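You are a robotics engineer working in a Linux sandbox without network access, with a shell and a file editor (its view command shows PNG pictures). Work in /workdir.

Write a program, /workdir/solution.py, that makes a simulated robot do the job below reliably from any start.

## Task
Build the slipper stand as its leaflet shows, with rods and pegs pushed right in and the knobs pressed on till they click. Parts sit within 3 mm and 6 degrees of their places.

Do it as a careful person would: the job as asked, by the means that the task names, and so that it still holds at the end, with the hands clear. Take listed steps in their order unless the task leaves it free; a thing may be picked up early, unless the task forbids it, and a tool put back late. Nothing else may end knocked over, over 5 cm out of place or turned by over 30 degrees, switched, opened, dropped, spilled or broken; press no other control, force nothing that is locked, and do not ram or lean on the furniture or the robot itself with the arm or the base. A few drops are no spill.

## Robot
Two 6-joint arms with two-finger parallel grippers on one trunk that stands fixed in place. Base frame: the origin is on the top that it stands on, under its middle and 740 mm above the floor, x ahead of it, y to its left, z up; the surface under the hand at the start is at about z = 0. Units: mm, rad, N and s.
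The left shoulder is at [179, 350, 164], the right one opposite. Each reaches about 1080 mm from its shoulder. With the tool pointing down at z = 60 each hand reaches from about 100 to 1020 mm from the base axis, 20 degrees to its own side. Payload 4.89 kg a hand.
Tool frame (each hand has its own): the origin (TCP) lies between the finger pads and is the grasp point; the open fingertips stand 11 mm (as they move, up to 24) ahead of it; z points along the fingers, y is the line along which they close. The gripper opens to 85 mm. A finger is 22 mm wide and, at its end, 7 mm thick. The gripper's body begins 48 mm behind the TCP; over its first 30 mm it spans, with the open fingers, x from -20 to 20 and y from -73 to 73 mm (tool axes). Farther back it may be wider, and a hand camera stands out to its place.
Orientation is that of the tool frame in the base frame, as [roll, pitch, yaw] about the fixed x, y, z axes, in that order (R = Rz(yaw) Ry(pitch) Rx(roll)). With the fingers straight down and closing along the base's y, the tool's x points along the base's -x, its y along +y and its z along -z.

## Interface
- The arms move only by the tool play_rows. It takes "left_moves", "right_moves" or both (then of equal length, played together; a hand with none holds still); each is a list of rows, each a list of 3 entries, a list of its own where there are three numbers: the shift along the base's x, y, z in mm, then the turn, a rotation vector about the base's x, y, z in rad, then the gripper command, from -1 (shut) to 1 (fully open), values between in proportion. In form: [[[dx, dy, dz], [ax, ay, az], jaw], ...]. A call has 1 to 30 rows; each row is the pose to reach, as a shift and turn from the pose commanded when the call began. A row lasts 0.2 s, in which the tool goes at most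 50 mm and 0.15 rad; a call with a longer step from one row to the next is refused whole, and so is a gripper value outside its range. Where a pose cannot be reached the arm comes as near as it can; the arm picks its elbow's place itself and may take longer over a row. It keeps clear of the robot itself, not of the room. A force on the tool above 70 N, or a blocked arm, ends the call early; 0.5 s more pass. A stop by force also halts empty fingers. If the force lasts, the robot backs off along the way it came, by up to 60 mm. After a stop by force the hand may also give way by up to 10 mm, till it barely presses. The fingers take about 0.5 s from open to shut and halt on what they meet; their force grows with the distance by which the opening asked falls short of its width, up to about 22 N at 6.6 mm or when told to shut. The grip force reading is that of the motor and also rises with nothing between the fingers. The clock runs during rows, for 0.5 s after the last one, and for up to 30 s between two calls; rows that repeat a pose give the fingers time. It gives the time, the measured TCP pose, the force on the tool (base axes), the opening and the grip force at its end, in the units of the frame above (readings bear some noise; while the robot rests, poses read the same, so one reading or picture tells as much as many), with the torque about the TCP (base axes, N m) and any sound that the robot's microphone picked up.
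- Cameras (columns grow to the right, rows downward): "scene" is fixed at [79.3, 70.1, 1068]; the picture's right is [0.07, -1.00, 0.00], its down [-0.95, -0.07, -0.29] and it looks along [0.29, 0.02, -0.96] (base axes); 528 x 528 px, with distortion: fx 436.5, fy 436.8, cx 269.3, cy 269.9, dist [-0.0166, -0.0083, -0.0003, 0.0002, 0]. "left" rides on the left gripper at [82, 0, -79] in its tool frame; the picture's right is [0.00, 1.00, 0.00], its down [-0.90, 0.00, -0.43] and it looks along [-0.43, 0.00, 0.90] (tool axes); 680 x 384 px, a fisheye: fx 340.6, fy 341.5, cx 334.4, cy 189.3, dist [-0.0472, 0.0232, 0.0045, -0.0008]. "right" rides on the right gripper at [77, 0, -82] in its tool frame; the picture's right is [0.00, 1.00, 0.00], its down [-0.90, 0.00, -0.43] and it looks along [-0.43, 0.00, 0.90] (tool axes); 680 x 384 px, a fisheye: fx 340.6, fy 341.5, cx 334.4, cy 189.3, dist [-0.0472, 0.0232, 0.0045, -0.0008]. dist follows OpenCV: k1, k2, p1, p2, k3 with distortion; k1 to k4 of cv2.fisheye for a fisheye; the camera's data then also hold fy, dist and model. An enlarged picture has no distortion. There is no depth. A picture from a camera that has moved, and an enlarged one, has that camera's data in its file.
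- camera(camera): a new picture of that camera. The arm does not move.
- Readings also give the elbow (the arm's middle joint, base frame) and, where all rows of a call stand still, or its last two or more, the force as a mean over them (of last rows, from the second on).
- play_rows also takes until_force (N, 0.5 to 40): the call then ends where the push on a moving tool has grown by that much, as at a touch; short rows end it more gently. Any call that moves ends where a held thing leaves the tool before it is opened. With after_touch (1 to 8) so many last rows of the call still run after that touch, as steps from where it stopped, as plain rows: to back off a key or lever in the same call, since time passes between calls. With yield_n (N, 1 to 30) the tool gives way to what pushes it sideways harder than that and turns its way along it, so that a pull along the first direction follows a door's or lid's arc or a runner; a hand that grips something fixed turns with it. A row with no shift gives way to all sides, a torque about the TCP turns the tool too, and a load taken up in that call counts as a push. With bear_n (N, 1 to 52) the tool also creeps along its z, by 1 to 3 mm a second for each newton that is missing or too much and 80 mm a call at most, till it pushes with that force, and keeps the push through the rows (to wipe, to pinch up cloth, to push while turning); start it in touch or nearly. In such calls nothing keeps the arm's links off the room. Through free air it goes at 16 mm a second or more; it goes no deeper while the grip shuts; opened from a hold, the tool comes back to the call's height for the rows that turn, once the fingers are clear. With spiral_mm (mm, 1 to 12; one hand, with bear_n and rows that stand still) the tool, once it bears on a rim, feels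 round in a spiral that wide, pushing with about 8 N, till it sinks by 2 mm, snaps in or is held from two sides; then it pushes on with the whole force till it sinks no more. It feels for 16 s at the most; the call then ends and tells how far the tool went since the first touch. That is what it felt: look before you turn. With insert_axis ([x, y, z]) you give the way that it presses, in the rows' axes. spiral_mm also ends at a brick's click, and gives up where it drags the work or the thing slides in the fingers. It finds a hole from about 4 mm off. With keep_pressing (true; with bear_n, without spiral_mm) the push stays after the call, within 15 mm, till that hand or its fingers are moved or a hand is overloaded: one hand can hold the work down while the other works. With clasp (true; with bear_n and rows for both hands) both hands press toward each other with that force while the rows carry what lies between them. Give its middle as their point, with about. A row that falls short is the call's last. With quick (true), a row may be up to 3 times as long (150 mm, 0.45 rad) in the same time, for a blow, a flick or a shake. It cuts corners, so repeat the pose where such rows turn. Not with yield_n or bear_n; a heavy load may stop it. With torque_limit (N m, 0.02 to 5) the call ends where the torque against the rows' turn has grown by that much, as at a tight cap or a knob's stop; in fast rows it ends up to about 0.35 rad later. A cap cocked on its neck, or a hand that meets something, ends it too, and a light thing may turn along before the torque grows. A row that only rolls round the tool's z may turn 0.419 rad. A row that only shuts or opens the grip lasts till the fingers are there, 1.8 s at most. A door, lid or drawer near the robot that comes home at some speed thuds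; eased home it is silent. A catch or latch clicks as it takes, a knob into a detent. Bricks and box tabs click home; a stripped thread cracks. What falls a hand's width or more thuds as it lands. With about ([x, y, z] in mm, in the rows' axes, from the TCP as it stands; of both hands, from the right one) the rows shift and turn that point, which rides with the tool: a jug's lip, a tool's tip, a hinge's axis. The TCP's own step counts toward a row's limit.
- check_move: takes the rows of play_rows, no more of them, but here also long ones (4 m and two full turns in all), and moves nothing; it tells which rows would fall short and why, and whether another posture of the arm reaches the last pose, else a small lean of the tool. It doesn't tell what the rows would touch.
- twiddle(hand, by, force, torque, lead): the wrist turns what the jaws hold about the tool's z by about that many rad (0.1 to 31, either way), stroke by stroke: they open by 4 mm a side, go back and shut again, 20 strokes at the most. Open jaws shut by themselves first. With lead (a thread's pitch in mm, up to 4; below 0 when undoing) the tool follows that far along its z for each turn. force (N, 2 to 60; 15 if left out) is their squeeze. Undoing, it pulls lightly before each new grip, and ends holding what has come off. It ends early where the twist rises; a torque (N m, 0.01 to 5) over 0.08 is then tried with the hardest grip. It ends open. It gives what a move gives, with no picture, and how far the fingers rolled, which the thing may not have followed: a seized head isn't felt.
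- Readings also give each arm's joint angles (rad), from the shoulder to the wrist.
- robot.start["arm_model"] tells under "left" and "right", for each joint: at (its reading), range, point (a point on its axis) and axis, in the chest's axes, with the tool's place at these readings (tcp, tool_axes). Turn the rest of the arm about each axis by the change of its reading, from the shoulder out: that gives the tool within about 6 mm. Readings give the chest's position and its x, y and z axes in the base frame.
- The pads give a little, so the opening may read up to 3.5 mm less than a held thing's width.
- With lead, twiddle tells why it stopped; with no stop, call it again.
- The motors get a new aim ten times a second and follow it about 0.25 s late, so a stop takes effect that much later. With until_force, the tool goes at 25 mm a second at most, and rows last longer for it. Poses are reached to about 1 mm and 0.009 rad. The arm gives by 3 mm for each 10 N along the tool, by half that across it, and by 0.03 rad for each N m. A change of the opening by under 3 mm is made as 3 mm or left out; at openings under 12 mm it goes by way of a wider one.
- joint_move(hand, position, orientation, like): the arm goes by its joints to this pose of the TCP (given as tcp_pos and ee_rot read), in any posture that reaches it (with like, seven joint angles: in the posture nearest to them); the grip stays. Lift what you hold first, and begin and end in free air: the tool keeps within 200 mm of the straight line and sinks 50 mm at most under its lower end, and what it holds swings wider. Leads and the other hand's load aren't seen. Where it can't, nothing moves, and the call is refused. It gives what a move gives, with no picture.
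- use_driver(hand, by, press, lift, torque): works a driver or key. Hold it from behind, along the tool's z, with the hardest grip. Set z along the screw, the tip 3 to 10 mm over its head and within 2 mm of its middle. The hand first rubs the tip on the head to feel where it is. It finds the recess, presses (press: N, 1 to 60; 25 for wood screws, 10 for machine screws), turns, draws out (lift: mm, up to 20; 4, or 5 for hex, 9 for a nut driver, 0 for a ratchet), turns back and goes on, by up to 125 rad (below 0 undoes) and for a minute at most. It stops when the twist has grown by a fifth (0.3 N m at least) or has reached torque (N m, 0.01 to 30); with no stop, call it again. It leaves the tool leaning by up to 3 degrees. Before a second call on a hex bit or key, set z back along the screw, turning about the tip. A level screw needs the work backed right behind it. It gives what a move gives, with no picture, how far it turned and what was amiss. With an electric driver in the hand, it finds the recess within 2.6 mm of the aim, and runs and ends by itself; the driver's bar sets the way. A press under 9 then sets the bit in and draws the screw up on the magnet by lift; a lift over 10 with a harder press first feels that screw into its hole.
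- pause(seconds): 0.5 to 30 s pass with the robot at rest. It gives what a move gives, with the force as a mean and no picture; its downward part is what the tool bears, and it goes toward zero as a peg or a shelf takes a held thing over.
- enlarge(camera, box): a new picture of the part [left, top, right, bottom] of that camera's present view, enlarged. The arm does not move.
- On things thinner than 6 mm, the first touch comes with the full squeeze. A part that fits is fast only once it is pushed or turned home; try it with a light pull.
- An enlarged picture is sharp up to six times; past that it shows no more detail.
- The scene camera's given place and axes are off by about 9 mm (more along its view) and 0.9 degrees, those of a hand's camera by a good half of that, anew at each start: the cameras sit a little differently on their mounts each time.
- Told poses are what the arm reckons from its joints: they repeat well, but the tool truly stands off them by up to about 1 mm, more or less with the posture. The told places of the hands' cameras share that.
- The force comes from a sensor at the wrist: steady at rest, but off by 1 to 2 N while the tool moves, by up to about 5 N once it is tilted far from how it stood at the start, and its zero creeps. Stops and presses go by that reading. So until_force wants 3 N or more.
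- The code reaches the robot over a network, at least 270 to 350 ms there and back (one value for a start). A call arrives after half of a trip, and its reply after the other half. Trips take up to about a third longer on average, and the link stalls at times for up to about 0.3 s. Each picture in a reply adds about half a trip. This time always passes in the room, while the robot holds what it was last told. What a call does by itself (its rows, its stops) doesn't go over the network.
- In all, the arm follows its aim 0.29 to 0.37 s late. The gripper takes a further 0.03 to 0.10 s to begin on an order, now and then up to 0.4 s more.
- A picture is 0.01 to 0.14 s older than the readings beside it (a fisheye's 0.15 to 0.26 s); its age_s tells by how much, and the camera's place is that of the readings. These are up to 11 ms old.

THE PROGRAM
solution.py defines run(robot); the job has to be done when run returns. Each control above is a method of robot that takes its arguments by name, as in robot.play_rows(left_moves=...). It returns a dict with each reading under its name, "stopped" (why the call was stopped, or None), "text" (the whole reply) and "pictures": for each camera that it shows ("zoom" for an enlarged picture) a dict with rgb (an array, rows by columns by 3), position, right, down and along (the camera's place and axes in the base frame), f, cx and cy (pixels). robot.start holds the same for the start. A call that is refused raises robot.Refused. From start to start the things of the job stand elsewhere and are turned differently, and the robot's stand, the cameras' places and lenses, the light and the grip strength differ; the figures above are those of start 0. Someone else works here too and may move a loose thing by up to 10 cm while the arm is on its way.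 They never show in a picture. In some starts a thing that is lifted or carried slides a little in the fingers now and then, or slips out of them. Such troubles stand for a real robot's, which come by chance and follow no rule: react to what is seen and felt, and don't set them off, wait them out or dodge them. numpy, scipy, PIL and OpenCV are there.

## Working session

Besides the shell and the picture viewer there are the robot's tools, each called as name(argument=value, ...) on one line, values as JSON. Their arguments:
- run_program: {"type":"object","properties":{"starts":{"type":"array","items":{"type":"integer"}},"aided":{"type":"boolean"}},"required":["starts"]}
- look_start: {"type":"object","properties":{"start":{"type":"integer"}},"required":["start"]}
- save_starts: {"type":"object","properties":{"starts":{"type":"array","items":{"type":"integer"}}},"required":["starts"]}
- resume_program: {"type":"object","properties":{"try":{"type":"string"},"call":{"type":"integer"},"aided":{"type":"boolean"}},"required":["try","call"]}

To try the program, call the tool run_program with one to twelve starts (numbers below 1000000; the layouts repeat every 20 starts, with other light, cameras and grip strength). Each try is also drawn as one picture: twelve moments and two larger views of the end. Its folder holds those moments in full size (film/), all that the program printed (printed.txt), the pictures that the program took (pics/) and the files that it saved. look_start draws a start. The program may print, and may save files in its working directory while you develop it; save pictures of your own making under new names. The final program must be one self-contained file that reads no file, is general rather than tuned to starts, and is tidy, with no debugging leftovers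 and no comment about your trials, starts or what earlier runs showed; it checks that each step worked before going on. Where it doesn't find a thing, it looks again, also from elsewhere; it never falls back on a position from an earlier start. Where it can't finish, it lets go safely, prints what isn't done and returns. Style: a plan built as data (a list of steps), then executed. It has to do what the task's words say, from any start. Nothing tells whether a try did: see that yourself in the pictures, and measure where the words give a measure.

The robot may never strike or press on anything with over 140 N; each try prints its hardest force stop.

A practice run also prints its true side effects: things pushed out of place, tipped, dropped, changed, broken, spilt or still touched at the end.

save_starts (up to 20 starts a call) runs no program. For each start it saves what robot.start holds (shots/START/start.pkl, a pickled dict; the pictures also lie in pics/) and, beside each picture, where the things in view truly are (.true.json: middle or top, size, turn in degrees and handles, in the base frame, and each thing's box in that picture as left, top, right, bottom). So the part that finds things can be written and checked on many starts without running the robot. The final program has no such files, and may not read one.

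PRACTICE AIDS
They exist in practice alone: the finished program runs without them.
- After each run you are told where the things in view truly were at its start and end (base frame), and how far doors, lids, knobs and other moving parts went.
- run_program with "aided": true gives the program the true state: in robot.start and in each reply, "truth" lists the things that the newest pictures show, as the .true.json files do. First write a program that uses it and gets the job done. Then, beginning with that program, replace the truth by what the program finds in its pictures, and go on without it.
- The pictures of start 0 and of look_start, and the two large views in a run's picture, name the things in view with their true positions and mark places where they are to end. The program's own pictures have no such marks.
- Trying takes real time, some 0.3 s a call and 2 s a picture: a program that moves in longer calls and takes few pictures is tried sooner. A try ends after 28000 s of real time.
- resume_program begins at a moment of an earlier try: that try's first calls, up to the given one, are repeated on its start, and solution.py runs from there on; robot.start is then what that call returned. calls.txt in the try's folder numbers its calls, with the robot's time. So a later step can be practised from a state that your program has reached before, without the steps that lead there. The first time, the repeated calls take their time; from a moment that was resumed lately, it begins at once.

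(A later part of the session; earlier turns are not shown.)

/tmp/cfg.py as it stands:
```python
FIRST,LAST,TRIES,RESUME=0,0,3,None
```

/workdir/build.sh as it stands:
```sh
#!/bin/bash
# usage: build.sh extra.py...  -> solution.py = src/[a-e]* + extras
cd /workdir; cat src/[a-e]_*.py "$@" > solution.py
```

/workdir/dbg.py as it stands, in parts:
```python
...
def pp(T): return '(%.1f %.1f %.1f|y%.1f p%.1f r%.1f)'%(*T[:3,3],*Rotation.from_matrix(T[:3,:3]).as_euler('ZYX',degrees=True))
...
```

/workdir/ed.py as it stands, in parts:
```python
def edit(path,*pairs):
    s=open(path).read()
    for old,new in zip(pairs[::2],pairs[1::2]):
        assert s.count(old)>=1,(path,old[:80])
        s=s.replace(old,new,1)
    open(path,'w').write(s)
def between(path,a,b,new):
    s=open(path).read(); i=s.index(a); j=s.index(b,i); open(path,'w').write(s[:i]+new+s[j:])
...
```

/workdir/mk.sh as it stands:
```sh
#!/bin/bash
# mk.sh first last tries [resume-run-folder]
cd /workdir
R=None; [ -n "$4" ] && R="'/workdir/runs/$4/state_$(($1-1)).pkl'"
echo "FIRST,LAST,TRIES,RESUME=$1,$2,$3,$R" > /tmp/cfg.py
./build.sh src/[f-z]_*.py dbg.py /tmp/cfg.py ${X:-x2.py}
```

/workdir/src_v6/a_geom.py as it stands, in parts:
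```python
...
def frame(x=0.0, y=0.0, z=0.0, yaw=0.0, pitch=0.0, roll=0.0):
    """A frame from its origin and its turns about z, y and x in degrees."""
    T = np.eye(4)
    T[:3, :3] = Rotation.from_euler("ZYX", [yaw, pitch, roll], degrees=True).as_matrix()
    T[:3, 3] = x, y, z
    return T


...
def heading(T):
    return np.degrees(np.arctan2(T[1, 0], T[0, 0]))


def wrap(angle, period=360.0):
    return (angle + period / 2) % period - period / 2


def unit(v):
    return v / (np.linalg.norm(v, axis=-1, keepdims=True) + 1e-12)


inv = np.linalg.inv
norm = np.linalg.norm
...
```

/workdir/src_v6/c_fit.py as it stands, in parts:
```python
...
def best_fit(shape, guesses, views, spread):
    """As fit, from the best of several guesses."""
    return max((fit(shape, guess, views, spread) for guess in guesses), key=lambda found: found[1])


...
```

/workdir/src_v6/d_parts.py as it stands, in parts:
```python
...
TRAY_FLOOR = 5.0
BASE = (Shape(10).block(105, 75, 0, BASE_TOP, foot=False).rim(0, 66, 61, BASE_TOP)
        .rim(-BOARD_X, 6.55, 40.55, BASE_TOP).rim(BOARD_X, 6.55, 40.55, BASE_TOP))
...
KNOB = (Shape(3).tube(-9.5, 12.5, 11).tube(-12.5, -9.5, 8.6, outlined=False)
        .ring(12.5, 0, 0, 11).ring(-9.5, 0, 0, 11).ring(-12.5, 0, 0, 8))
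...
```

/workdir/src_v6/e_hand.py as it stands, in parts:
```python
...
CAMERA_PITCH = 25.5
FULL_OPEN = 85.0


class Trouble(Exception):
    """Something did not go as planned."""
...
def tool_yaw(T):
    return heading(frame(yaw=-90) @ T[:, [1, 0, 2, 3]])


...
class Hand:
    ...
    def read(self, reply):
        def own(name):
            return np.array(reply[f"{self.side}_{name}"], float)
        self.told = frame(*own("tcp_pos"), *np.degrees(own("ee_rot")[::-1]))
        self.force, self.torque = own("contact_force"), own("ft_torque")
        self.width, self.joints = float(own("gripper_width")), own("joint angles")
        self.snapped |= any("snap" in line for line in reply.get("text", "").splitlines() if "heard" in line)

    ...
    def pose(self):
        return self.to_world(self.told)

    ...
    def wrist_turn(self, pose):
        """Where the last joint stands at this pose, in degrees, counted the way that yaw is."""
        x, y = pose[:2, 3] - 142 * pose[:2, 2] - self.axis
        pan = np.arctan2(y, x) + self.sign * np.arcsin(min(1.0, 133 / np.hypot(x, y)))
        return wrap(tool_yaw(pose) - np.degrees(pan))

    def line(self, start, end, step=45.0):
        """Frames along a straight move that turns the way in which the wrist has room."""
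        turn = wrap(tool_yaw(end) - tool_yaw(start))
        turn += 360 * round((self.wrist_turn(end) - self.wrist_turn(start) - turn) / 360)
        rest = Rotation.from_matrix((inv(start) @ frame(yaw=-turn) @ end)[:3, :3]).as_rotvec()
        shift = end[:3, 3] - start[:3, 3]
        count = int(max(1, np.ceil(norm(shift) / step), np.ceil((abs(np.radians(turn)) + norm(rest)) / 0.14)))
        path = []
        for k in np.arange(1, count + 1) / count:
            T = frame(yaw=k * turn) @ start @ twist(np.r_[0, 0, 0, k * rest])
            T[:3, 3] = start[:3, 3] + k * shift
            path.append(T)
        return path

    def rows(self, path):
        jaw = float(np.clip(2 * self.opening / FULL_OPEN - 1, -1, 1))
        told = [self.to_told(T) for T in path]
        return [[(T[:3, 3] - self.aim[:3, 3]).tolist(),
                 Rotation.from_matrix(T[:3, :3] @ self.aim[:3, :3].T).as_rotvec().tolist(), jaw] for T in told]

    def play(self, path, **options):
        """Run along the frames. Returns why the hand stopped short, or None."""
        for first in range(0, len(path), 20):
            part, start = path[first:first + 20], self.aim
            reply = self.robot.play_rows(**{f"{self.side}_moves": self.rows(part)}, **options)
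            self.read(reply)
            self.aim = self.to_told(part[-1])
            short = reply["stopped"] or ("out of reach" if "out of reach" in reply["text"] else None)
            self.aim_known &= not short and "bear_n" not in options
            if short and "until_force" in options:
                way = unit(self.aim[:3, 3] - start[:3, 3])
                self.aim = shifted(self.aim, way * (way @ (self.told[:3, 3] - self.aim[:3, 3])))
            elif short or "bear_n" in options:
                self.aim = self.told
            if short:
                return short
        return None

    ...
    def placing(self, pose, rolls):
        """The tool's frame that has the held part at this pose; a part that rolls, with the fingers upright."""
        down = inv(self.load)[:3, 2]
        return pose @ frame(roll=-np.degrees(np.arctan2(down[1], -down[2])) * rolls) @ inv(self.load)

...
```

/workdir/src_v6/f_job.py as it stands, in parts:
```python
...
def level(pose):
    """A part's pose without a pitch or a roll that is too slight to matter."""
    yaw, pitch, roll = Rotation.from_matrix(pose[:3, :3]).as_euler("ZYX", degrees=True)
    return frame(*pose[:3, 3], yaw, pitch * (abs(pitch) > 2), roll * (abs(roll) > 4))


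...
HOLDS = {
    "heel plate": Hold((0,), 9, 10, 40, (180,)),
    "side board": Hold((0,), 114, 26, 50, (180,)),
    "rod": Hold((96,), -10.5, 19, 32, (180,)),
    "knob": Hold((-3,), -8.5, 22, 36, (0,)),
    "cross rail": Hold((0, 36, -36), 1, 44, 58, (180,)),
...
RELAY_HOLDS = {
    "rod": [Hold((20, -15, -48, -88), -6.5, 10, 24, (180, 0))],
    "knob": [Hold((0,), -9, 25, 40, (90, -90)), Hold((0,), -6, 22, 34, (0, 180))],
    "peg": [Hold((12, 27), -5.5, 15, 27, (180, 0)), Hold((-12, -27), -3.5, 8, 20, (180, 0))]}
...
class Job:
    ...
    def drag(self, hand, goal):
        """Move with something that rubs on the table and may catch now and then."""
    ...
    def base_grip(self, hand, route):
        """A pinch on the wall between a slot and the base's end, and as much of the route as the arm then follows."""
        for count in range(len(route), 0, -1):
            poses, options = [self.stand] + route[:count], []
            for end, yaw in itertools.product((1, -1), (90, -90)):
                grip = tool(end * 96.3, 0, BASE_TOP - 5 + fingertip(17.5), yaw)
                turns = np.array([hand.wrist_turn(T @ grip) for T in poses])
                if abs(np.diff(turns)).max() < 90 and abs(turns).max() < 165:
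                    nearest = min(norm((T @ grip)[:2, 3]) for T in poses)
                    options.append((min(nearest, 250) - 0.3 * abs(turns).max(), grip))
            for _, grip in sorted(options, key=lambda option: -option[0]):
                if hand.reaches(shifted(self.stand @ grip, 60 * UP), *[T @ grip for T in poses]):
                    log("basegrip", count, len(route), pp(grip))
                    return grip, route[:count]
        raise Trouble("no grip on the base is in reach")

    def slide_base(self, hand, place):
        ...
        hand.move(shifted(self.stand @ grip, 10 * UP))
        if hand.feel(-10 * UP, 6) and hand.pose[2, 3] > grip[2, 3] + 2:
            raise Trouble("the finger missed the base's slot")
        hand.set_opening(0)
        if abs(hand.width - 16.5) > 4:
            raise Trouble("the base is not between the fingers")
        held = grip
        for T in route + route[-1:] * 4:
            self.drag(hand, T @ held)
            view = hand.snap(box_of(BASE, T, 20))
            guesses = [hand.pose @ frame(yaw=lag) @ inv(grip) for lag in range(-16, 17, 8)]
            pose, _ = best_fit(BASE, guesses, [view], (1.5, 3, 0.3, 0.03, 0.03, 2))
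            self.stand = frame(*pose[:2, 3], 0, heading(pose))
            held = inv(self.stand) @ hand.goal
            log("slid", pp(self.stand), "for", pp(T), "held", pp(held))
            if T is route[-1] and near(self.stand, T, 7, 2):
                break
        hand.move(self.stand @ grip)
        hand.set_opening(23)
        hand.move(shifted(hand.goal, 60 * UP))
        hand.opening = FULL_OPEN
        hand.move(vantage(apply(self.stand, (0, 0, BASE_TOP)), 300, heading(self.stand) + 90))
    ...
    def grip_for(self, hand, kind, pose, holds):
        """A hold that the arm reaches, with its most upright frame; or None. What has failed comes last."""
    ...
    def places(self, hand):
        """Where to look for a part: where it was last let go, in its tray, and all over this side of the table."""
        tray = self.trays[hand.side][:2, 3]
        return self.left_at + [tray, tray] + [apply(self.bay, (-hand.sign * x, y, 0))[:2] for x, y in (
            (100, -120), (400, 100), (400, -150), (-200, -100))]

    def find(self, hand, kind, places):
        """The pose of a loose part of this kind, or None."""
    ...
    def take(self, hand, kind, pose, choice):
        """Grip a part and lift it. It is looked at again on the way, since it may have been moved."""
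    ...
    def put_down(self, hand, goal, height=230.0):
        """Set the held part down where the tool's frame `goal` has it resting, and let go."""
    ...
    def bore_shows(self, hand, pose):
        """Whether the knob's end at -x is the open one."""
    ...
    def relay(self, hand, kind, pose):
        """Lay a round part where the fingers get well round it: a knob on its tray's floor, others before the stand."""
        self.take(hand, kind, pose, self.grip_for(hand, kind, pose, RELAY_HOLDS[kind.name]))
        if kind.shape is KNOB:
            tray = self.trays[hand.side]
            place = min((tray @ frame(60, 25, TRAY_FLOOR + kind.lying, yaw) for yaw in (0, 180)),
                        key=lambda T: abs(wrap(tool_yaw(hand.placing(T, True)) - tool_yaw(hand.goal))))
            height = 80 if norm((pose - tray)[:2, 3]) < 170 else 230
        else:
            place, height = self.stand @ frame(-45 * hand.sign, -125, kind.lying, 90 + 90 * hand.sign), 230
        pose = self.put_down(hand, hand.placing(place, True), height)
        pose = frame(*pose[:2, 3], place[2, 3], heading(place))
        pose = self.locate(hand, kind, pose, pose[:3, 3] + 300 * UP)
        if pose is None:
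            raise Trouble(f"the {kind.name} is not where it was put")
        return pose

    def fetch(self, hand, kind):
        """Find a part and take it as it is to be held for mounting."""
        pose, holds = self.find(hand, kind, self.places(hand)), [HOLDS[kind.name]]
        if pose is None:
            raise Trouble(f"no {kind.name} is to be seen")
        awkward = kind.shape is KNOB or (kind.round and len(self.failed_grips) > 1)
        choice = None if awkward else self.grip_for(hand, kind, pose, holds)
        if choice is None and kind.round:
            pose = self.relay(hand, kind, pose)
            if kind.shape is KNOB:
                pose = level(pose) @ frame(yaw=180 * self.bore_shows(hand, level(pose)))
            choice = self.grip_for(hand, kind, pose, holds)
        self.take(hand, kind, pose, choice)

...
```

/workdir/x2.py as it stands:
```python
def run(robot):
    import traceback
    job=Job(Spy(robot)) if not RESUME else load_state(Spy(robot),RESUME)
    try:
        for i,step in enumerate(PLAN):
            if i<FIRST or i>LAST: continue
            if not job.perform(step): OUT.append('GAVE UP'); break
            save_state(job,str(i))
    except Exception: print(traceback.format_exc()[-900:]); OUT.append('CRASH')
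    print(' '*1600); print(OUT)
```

```bash
cd /workdir && cat src/c_fit.py src/d_parts.py; cat ed.py
```

```text
# ---------------------------------------------------------------- pictures and pose fitting


class View:
    """A picture with its camera's frame, and the things that stand in the way."""

    def __init__(self, picture):
        self.rgb = picture["rgb"]
        self.pose = np.eye(4)
        self.pose[:3, :3] = Rotation.from_matrix(
            np.column_stack([picture[k] for k in ("right", "down", "along")])).as_matrix()
        self.pose[:3, 3] = picture["position"]
        self.f = np.array([picture["f"], picture.get("fy", picture["f"])])
        self.centre = np.array([picture["cx"], picture["cy"]])
        self.fisheye = picture["dist"] if picture.get("model") == "fisheye" else None
        self.blockers = []
        self.tones = cv2.GaussianBlur(self.rgb.astype(np.float32), (0, 0), 1.0) + 25

    @property
    def eye(self):
        return self.pose[:3, 3]

    def project(self, points):
        p = apply(inv(self.pose), points)
        if self.fisheye is None:
            return self.centre + self.f * p[..., :2] / p[..., 2:].clip(1e-3)
        angle = np.arctan2(norm(p[..., :2], axis=-1), p[..., 2]).clip(0, 1.4)
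        angle = angle * (1 + sum(k * angle ** (2 * i + 2) for i, k in enumerate(self.fisheye)))
        return self.centre + self.f * unit(p[..., :2]) * angle[..., None]

    def shows(self, points, extra=()):
        uv = self.project(points)
        seen = ((uv > 4) & (uv < np.array(self.rgb.shape[1::-1]) - 5)).all(1)
        for shape, pose in self.blockers + list(extra):
            seen &= ~shape.hides(pose, points, self.eye)
        return seen

    def sample(self, image, uv):
        uv = uv.astype(np.float32)
        return cv2.remap(image, uv[..., 0], uv[..., 1], cv2.INTER_LINEAR, borderMode=cv2.BORDER_REPLICATE)


def size_of(change):
    """The size of a change of colour, with hue counting for more than lightness."""
    grey = change.mean(-1, keepdims=True)
    return np.sqrt(grey[..., 0] ** 2 + 2 * ((change - grey) ** 2).sum(-1))


class Edges:
    """Contrast across a thing's expected edges in one view, and how a change of pose moves them."""
    PITCH = 0.1

    def __init__(self, view, shape, pose, reach):
        points, tangents = shape.outline(apply(inv(pose), view.eye))
        world, along = apply(pose, points), tangents @ pose[:3, :3].T
        rays = unit(world - view.eye)
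        seen = view.shows(world, [(shape, pose)]) & (norm(np.cross(rays, along), axis=1) > 0.25)
        self.points, self.world, along, rays = points[seen], world[seen], along[seen], rays[seen]
        self.across = unit(np.cross(rays, along))
        self.by_pose = self.lever(pose)
        self.offsets = np.arange(-round(reach / self.PITCH), round(reach / self.PITCH) + 1) * self.PITCH
        self.contrast = self.slope = np.zeros((len(self.world), len(self.offsets)))
        if not len(self.world):
            return
        uv = view.project(self.world)
        du, dv = view.project(self.world + self.across) - uv, view.project(self.world + along) - uv
        line = uv[:, None] + self.offsets[:, None] * du[:, None]
        pixel = unit(du)[:, None]
        spans = np.linspace(-0.2, 0.2, 5) * shape.step
        ahead, behind = (sum(view.sample(view.tones, line + s * dv[:, None] + side * pixel) for s in spans)
                         for side in (1, -1))
        self.contrast = size_of(np.log(ahead / behind))
        self.slope = size_of(ahead - behind)
        self.pixel = 1 / np.median(norm(du, axis=1))

    def lever(self, pose):
        """Movement across each edge per shift and turn in the axes of this frame."""
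        normal = self.across @ pose[:3, :3]
        return np.c_[normal, np.cross(apply(inv(pose), self.world), normal)]

    def support(self, blur):
        """Evidence for an edge at each offset, from 0 to 1, spread out by `blur` mm."""
        floor = np.median(self.contrast, axis=1, keepdims=True)
        c = (self.contrast - floor).clip(0)
        size = 2 * round(blur / self.PITCH / 2) + 1
        c = cv2.dilate((c / (c + 0.05)).astype(np.float32), np.ones((1, size), np.uint8))
        return cv2.blur(c, (size, 1))

    def nearest(self, width):
        """Offset and weight of the most likely edge near each expected one."""
        c, slope = self.contrast, self.slope
        peak = np.zeros(c.shape, bool)
        peak[:, 1:-1] = (slope[:, 1:-1] >= slope[:, :-2]) & (slope[:, 1:-1] > slope[:, 2:])
        k = (peak * c * np.exp(-0.5 * (self.offsets / width) ** 2)).argmax(1)
        rows = np.arange(len(c))
        strength = (c[rows, k] * peak[rows, k] - 0.015).clip(0)
        return self.offsets[k], strength / (strength + 0.03) / (1 + (self.offsets[k] / width * 2) ** 2) ** 2


def search(edges, spread, blur):
    """The change of pose, within about three times the spread, that most edges support."""
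    support = np.vstack([e.support(blur) for e in edges])
    lever = np.vstack([e.by_pose for e in edges]) / Edges.PITCH
    rows, middle = np.arange(len(support)), support.shape[1] // 2
    random = np.random.default_rng(0)
    best = np.zeros((1, 6))
    for scale, count in ((1.3, 3000), (0.4, 1500), (0.15, 800), (0.06, 500)):
        tried = np.vstack([best, best[np.arange(count) % len(best)] + random.normal(size=(count, 6)) * spread * scale])
        k = (tried @ lever.T + middle + 0.5).astype(int).clip(0, 2 * middle)
        score = support[rows, k].mean(1) - 0.002 * ((tried / spread) ** 2).sum(1)
        best = tried[np.argsort(-score)[:25]]
    return best[0]


def fit(shape, guess, views, spread, nearby=False):
    """Pose of a thing near a guess, and the share of its visible edges that the worst view shows there.

    The spread is the doubt in the guess: mm along and degrees about the thing's own axes."""
    spread = np.r_[spread[:3], np.radians(spread[3:])]
    reach = 2.5 * np.sqrt((spread[:3] ** 2).sum() + (norm(shape.corners, axis=1).max() * spread[3:].max()) ** 2)
    pose, share = guess, 0.0
    for stage in range(2 * nearby, 7):
        span = (reach, reach / 3, 1.0)[min(stage, 2)] + 2.0
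        edges = [e for e in (Edges(v, shape, pose, span) for v in views) if len(e.world)]
        if sum(len(e.world) for e in edges) < 8:
            return guess, 0.0
        if stage < 2:
            pose = pose @ twist(search(edges, spread / (1, 3)[stage], span / 12))
            continue
        width = max(0.8 if stage < 4 else 0.5, 1.5 * edges[0].pixel)
        matches = [e.nearest(width) for e in edges]
        offset, weight = np.hstack(matches)
        lever = np.vstack([e.by_pose for e in edges])
        prior = (0.4 / spread) ** 2
        pose = pose @ twist(np.linalg.solve(lever.T * weight @ lever + np.diag(prior),
                                            lever.T * weight @ offset - prior * untwist(inv(guess) @ pose)))
        share = min(float(np.mean(w > 0.1)) for _, w in matches)
    return pose, share


def best_fit(shape, guesses, views, spread):
    """As fit, from the best of several guesses."""
    return max((fit(shape, guess, views, spread) for guess in guesses), key=lambda found: found[1])


def follow(shape, pose, views, spread):
    """As fit, for a thing that has most likely stayed where it was."""
    stayed = fit(shape, pose, views, np.minimum(spread, 1.5), nearby=True)
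    if stayed[1] > 0.85:
        return stayed
    moved = fit(shape, pose, views, spread)
    return moved if moved[1] > stayed[1] + 0.08 else stayed


# ---------------------------------------------------------------- the kit
# The stand's frame lies under the middle of the base, x to the right and y to the back as seen
# from the label. Rods and pegs point along their -x; a knob's bore opens toward its +x.

BASE_TOP, RECESS_FLOOR, BOARD_X = 24.0, 18.0, 81.0
ROD_Y, ROD_Z, ROD_END, KNOB_Z = 54.0, 116.0, 105.0, 115.4
RAIL_Z, PEG_Z, PEG_END = 134.0, 152.8, 120.0
TRAY_FLOOR = 5.0

BASE = (Shape(10).block(105, 75, 0, BASE_TOP, foot=False).rim(0, 66, 61, BASE_TOP)
        .rim(-BOARD_X, 6.55, 40.55, BASE_TOP).rim(BOARD_X, 6.55, 40.55, BASE_TOP))
PLATE = Shape(8).rim(0, 65, 60, 6).solid((-65, -60, 0), (65, 60, 6)).solid((-52, -5, 6), (52, 5, 30))
BOARD = Shape(8).block(6, 70, 0, 110).block(6, 13, 110, 138, False, False).block(6, 40, -16, 0, top=False)
for face in (-6, 6):
    BOARD.ring(face, -ROD_Y, 92, 5.75).ring(face, ROD_Y, 92, 5.75).ring(face, 0, 128.8, 4.75)
ROD = Shape(6).tube(-99.5, 85, 5).tube(85, 101.5, 9.5).ring(85, 0, 0, 9.5).ring(-103, 0, 0, 2.5).ring(103, 0, 0, 8)
PEG = Shape(4).tube(-27, 10, 4).tube(10, 28.5, 7.5).ring(10, 0, 0, 7.5).ring(-30, 0, 0, 2).ring(30, 0, 0, 6)
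KNOB = (Shape(3).tube(-9.5, 12.5, 11).tube(-12.5, -9.5, 8.6, outlined=False)
        .ring(12.5, 0, 0, 11).ring(-9.5, 0, 0, 11).ring(-12.5, 0, 0, 8))
ROD_STUB = Shape(1).tube(-97.5, -91, 5)
RAIL = (Shape(7).block(100, 22, 0, 14, foot=False).rim(0, 45.8, 2.6, 14)
        .rim(-BOARD_X, 6.6, 13.6, 14).rim(BOARD_X, 6.6, 13.6, 14))
SIGN = Shape(5).block(45, 2, 0, 32)


def ramp(x, zero, one):
    return ((x - zero) / (one - zero)).clip(0, 1)


def tint(rgb, cast=(0.0, 0.0)):
    """Red over green and green over blue as logarithms, less the camera's cast, and lightness."""
    c = np.log(np.asarray(rgb, np.float32) + 8)
    return c[..., 0] - c[..., 1] - cast[0], c[..., 1] - c[..., 2] - cast[1], c.mean(-1)


def red(a, b, light):
    return ramp(a - b, 0.0, 0.12) * ramp(a, 0.1, 0.2)


def bright_red(a, b, light):
    return ramp(a - b, 0.25, 0.55)


def brass(a, b, light):
    return ramp(b, 0.55, 0.8) * ramp(b - a, 0.25, 0.45)


def wood(a, b, light):
    return ramp(a, 0.04, 0.12) * ramp(b - a, 0.02, 0.12) * ramp(b, 0.9, 0.7)


def green(a, b, light):
    return ramp(a, -0.02, -0.08)


def black(a, b, light):
    return ramp(a, -0.08, -0.03) * ramp(np.maximum(a, b), 0.3, 0.2) * ramp(light, 0.1, -0.15)


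def white(a, b, light):
    return ramp(a, -0.08, -0.03) * ramp(np.maximum(a, b), 0.36, 0.26) * ramp(light, -0.1, 0.25)


@dataclass(frozen=True)
class Kind:
    """A kind of thing as it lies ready."""
    name: str
    shape: Shape
    colour: Callable
    rest: float             # height of its frame
    level: float            # height at which its outline is seen from above
    outline: tuple          # rectangles (x from, x to, half width) that it fills
    holes: tuple = ()       # rectangles within them
    period: float = 180.0   # turn after which it looks the same
    round: bool = False
    lying: float = None     # height of its frame over a flat top on which it has come to lie


KINDS = {k.name: k for k in (
    Kind("tray", Shape(), green, 0, 12, ((-146, 146, 123.5),)),
    Kind("base", BASE, red, 0, 24, ((-105, 105, 75),), ((-66, 66, 61), (-87.5, -74.5, 40.5), (74.5, 87.5, 40.5))),
    Kind("heel plate", PLATE, black, 5, 11, ((-65, 65, 60),), lying=0),
    Kind("side board", BOARD, wood, 22, 132, ((-6, 6, 70),)),
    Kind("rod", ROD, brass, 22.3, 22.3, ((-103, 85, 5), (85, 103, 9.5)), period=360, round=True, lying=7.4),
    Kind("knob", KNOB, black, 22.3, 22.3, ((-12.5, 12.5, 11),), round=True, lying=11),
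    Kind("cross rail", RAIL, red, 13, 26, ((-100, 100, 22),), ((-87.5, -74.5, 13.6), (74.5, 87.5, 13.6)), lying=0),
    Kind("peg", PEG, bright_red, 22.3, 22.3, ((-30, 10, 4), (10, 30, 7.5)), period=360, round=True, lying=7),
    Kind("sign", SIGN, white, 6, 38, ((-45, 45, 2),)))}


def spot(kind, view, centre, radius, cast):
    """Where things of this kind lie within `radius` of a point: (score, pose), the best first."""
    size = max(max(abs(v) for v in r) for r in kind.outline)
    scale = 2.0 if size > 80 and not kind.round else 1.5
    n = int((radius + 1.3 * size) / scale)
    x, y = np.meshgrid(*[np.arange(-n, n + 1) * scale] * 2)
    ground = np.dstack([x + centre[0], y + centre[1], 0 * x + kind.level])
    uv = view.project(ground)
    blur = 0.4 * norm(uv[n, n + 1] - uv[n, n]) + 0.3
    rgb = view.sample(cv2.GaussianBlur(view.rgb.astype(np.float32), (0, 0), blur), uv)
    inside = ((uv > 0) & (uv < np.array(view.rgb.shape[1::-1]) - 1)).all(2)
    a, b, light = tint(rgb, cast)
    colour = kind.colour(a, b, light - np.median(tint(view.rgb[::8, ::8])[2])) * inside
    layers = np.dstack([light, 1.5 * a, 1.5 * b, colour]).astype(np.float32)
    best, best_yaw = np.zeros(x.shape, np.float32), np.zeros(x.shape)

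    def mean_over(image, x0, x1, y0, y1):
        """At each pixel, the mean over a rectangle that lies so from it."""
        box = cv2.blur(image, (max(1, round((x1 - x0) / scale)), max(1, round((y1 - y0) / scale))))
        return np.roll(box, (-round((y0 + y1) / 2 / scale), -round((x0 + x1) / 2 / scale)), (0, 1))

    for yaw in np.arange(0, kind.period, np.clip(np.degrees(1.6 * scale / size), 1.5, 8)):
        turn = cv2.getRotationMatrix2D((n, n), yaw, 1.0)
        turned = cv2.warpAffine(layers, turn, x.shape)
        dx, dy = (norm(cv2.Sobel(turned[..., :3], -1, *d, scale=0.25), axis=2) for d in ((1, 0), (0, 1)))
        across_x, across_y = ((p - q).clip(0) for p, q in ((dx, dy), (dy, dx)))
        across_x = cv2.dilate(across_x / (across_x + 0.06), np.ones((1, 3), np.uint8))
        across_y = cv2.dilate(across_y / (across_y + 0.06), np.ones((3, 1), np.uint8))
        sides = []
        for x0, x1, half in kind.outline + kind.holes:
            sides += [((x1 - x0) ** 0.5, mean_over(across_y, x0, x1, s, s)) for s in (-half, half)]
            sides += [((2 * half) ** 0.5, mean_over(across_x, s, s, -half, half)) for s in (x0, x1)]
        edges = sum(w * m for w, m in sides) / sum(w for w, _ in sides)
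        colour = np.ascontiguousarray(turned[..., 3])
        filled = sum(mean_over(colour, x0, x1, -half, half) for x0, x1, half in kind.outline) / len(kind.outline)
        if kind.colour is not wood:
            x0, x1, half = kind.outline[0][0] - 8, kind.outline[-1][1] + 8, kind.outline[-1][2] + 8
            filled *= 1 - 0.8 * (sum(mean_over(colour, x0, x1, s, s) for s in (-half, half))
                                 + sum(mean_over(colour, s, s, -half, half) for s in (x0, x1))) / 4
        score = cv2.warpAffine(edges * np.sqrt(filled.clip(0)), turn, x.shape, flags=cv2.WARP_INVERSE_MAP)
        best_yaw[score > best] = yaw
        best = np.maximum(best, score)
    best[np.hypot(x, y) > radius] = 0
    found = []
    for _ in range(4):
        i = np.unravel_index(best.argmax(), best.shape)
        found.append((float(best[i]), frame(*ground[i][:2], kind.rest, best_yaw[i])))
        local = apply(inv(found[-1][1]), ground)
        for x0, x1, half in kind.outline:
            best[(abs(local[..., 0] - (x0 + x1) / 2) < max(x1 - x0, 35)) & (abs(local[..., 1]) < half + 20)] = 0
    return found


def coloured(kind, view, pose, cast):
    """Whether a thing at this pose shows its own colour, as far as it is in view."""
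    x0, x1, half = kind.outline[-1]
    points = apply(pose, [(x, y, kind.level - kind.rest)
                          for x in np.linspace(x0, x1, 11)[2:-2] for y in (-half / 2, 0, half / 2)])
    points = points[view.shows(points)]
    if not len(points):
        return False
    a, b, light = tint(view.sample(view.rgb, view.project(points[None])), cast)
    return kind.colour(a, b, light - np.median(tint(view.rgb[::8, ::8])[2])).mean() > 0.2


def colour_cast(view):
    """How far this camera's colours are off, judged by the table's wood."""
    a, b, _ = tint(view.rgb[::4, ::4])
    table = (a > 0.1) & (b > a) & (b < 0.65)
    return (np.median(a[table]) - 0.25, np.median(b[table]) - 0.36) if table.any() else (0.0, 0.0)


def edit(path,*pairs):
    s=open(path).read()
    for old,new in zip(pairs[::2],pairs[1::2]):
        assert s.count(old)>=1,(path,old[:80])
        s=s.replace(old,new,1)
    open(path,'w').write(s)
def between(path,a,b,new):
    s=open(path).read(); i=s.index(a); j=s.index(b,i); open(path,'w').write(s[:i]+new+s[j:])
J='/workdir/src/f_job.py'; H='/workdir/src/e_hand.py'; P='/workdir/src/d_parts.py'; C='/workdir/src/c_fit.py'
```

```bash
cd /workdir && python - <<'E'
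import glob,re,numpy as np
sh=[];tw=[]
for f in glob.glob('runs/0[34]*/printed.txt'):
    L=open(f).read().split('\n')
    for i,l in enumerate(L):
        if l.startswith('slid') and 'held' in l:
            s=[float(x.split()[-1]) for x in L[i-5:i] if x.strip().startswith('fit')]
            if s:
                m=re.findall(r'held \((\S+) (\S+) \S+\|y(\S+)',l)[0]
                sh.append((max(s),f,l[:150])); tw.append([abs(float(m[0]))-96.3,float(m[1]),abs(float(m[2]))-90])
sh.sort(); print(len(sh)); [print(x) for x in sh[:8]]; print(np.percentile([s[0] for s in sh],[1,10,50])); print(np.abs(tw).max(0))
E
```

```text
516
(0.53, 'runs/034_start19/printed.txt', 'slid (295.6 131.0 0.0|y176.6 p0.0 r0.0) for (294.0 120.4 0.0|y-176.6 p0.0 r0.0) held (-95.5 0.1 42.8|y101.9 p0.2 r179.5)')
(0.55, 'runs/037_start38/printed.txt', 'slid (401.0 125.1 0.0|y-82.3 p0.0 r0.0) for (415.0 123.4 0.0|y-88.5 p0.0 r0.0) held (99.2 1.4 41.8|y-90.4 p-0.8 r-179.6)')
(0.56, 'runs/036_start28/printed.txt', 'slid (362.2 93.8 0.0|y-10.9 p0.0 r0.0) for (363.2 106.1 0.0|y-18.2 p0.0 r0.0) held (94.5 1.3 43.0|y-101.9 p0.1 r179.3)')
(0.58, 'runs/034_start18/printed.txt', 'slid (390.2 112.4 0.0|y-95.9 p0.0 r0.0) for (380.0 114.0 0.0|y-90.0 p0.0 r0.0) held (97.3 2.7 41.9|y-84.4 p-0.9 r-179.8)')
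(0.58, 'runs/037_start20/printed.txt', 'slid (355.0 111.1 0.0|y-91.7 p0.0 r0.0) for (356.0 113.2 0.0|y-92.3 p0.0 r0.0) held (95.1 0.8 43.3|y-109.0 p0.3 r179.6)')
(0.58, 'runs/040_start19/printed.txt', 'slid (339.4 122.2 0.0|y-89.2 p0.0 r0.0) for (339.0 120.6 0.0|y-91.5 p0.0 r0.0) held (-95.0 6.4 42.6|y96.2 p1.5 r179.4)')
(0.59, 'runs/040_start19/printed.txt', 'slid (293.7 133.4 0.0|y-177.7 p0.0 r0.0) for (294.0 121.8 0.0|y-171.1 p0.0 r0.0) held (-95.5 0.6 43.1|y102.5 p0.3 r179.5)')
(0.6, 'runs/034_start18/printed.txt', 'slid (382.4 114.1 0.0|y-107.6 p0.0 r0.0) for (380.0 114.0 0.0|y-104.0 p0.0 r0.0) held (98.7 2.8 41.9|y-90.2 p-0.9 r-179.8)')
[0.5815 0.68   0.9   ]
[ 3.1 12.6 20.3]
```

```bash
cd /workdir && python - <<'E'
from ed import *
between(H,"    def rows(self, path):","    def play(self, path",'''    def rows(self, path):
        """The frames as rows. Past half a turn the rotation vectors run on, so the wrist keeps its direction."""
        jaw = float(np.clip(2 * self.opening / FULL_OPEN - 1, -1, 1))
        rows, turn = [], np.zeros(3)
        for T in map(self.to_told, path):
            least = Rotation.from_matrix(T[:3, :3] @ self.aim[:3, :3].T).as_rotvec()
            turn = min(least, least - 2 * np.pi * unit(least), key=lambda v: norm(v - turn))
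            rows.append([(T[:3, 3] - self.aim[:3, 3]).tolist(), turn.tolist(), jaw])
        return rows

''')
edit(H,'''        turn += 360 * round((self.wrist_turn(end) - self.wrist_turn(start) - turn) / 360)
''','''        if abs(self.wrist_turn(end)) < WRIST_RANGE:
            turn += 360 * round((self.wrist_turn(end) - self.wrist_turn(start) - turn) / 360)
''','''FULL_OPEN = 85.0
''','''FULL_OPEN = 85.0
WRIST_RANGE = 175.0
''','''    def line(self, start''','''    def turns_through(self, poses, margin):
        """Whether the wrist follows these frames, one after the other, by small turns and well within its range."""
        turns = np.array([self.wrist_turn(T) for T in poses])
        return abs(np.diff(turns)).max() < 90 and abs(turns).max() < WRIST_RANGE - margin

    def line(self, start''')
edit(J,'''                turns = np.array([hand.wrist_turn(T @ grip) for T in poses])
                if abs(np.diff(turns)).max() < 90 and abs(turns).max() < 165:
                    nearest = min(norm((T @ grip)[:2, 3]) for T in poses)
                    options.append((min(nearest, 250) - 0.3 * abs(turns).max(), grip))
''','''                if hand.turns_through([T @ grip for T in poses], 30):
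                    nearest = min(norm((T @ grip)[:2, 3]) for T in poses)
                    farthest_turn = max(abs(hand.wrist_turn(T @ grip)) for T in poses)
                    options.append((min(nearest, 250) - 0.3 * farthest_turn, grip))
''','''            self.drag(hand, T @ held)
''','''            if not hand.turns_through([hand.goal, T @ held], 5):
                break
            self.drag(hand, T @ held)
''','''            pose, _ = best_fit(BASE, guesses, [view], (1.5, 3, 0.3, 0.03, 0.03, 2))
            self.stand = frame(*pose[:2, 3], 0, heading(pose))
''','''            pose, share = best_fit(BASE, guesses, [view], (1.5, 3, 0.3, 0.03, 0.03, 2))
            if share < 0.4:
                self.stand = T
                break
            self.stand = frame(*pose[:2, 3], 0, heading(pose))
''')
between(J,'''        """Lay a round part where''','''        pose = self.put_down(hand, hand.placing(place''','''        """Lay a round part where the fingers get well round it: a knob on its tray's floor, others behind the tray."""
        self.take(hand, kind, pose, self.grip_for(hand, kind, pose, RELAY_HOLDS[kind.name]))
        tray = self.trays[hand.side]
        if kind.shape is KNOB:
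            place = min((tray @ frame(60, 25, TRAY_FLOOR + kind.lying, yaw) for yaw in (0, 180)),
                        key=lambda T: abs(wrap(tool_yaw(hand.placing(T, True)) - tool_yaw(hand.goal))))
            height = 80 if norm((pose - tray)[:2, 3]) < 170 else 230
        else:
            place, height = tray @ frame(-60 * hand.sign, 178, kind.lying, 90 + 90 * hand.sign), 230
''')
E
grep -n "tray @ frame(yaw=180" src/f_job.py; X=x2.py ./mk.sh 0 14 3
```

```text
130:            self.trays[hand.side] = tray @ frame(yaw=180 * (tray[1, 0] > 0))
```

```bash
cd /workdir && cat > x11.py <<'E'
def fetch(self, hand, kind):
    pose, holds = self.find(hand, kind, self.places(hand)), [HOLDS[kind.name]]
    if pose is None:
        raise Trouble(f"no {kind.name} is to be seen")
    awkward = kind.shape is KNOB or (kind.round and (not self.left_at or len(self.failed_grips) > 1))
    choice = None if awkward else self.grip_for(hand, kind, pose, holds)
    if choice is None and kind.round:
        pose = self.relay(hand, kind, pose)
        print('RELAID',kind.name,pp(inv(self.trays[hand.side])@pose))
        if kind.shape is KNOB:
            pose = level(pose) @ frame(yaw=180 * self.bore_shows(hand, level(pose)))
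        choice = self.grip_for(hand, kind, pose, holds)
    self.take(hand, kind, pose, choice)
Job.fetch=fetch
E
cat x2.py >> x11.py; X=x11.py ./mk.sh 0 14 3
```

```text
(no output)
```

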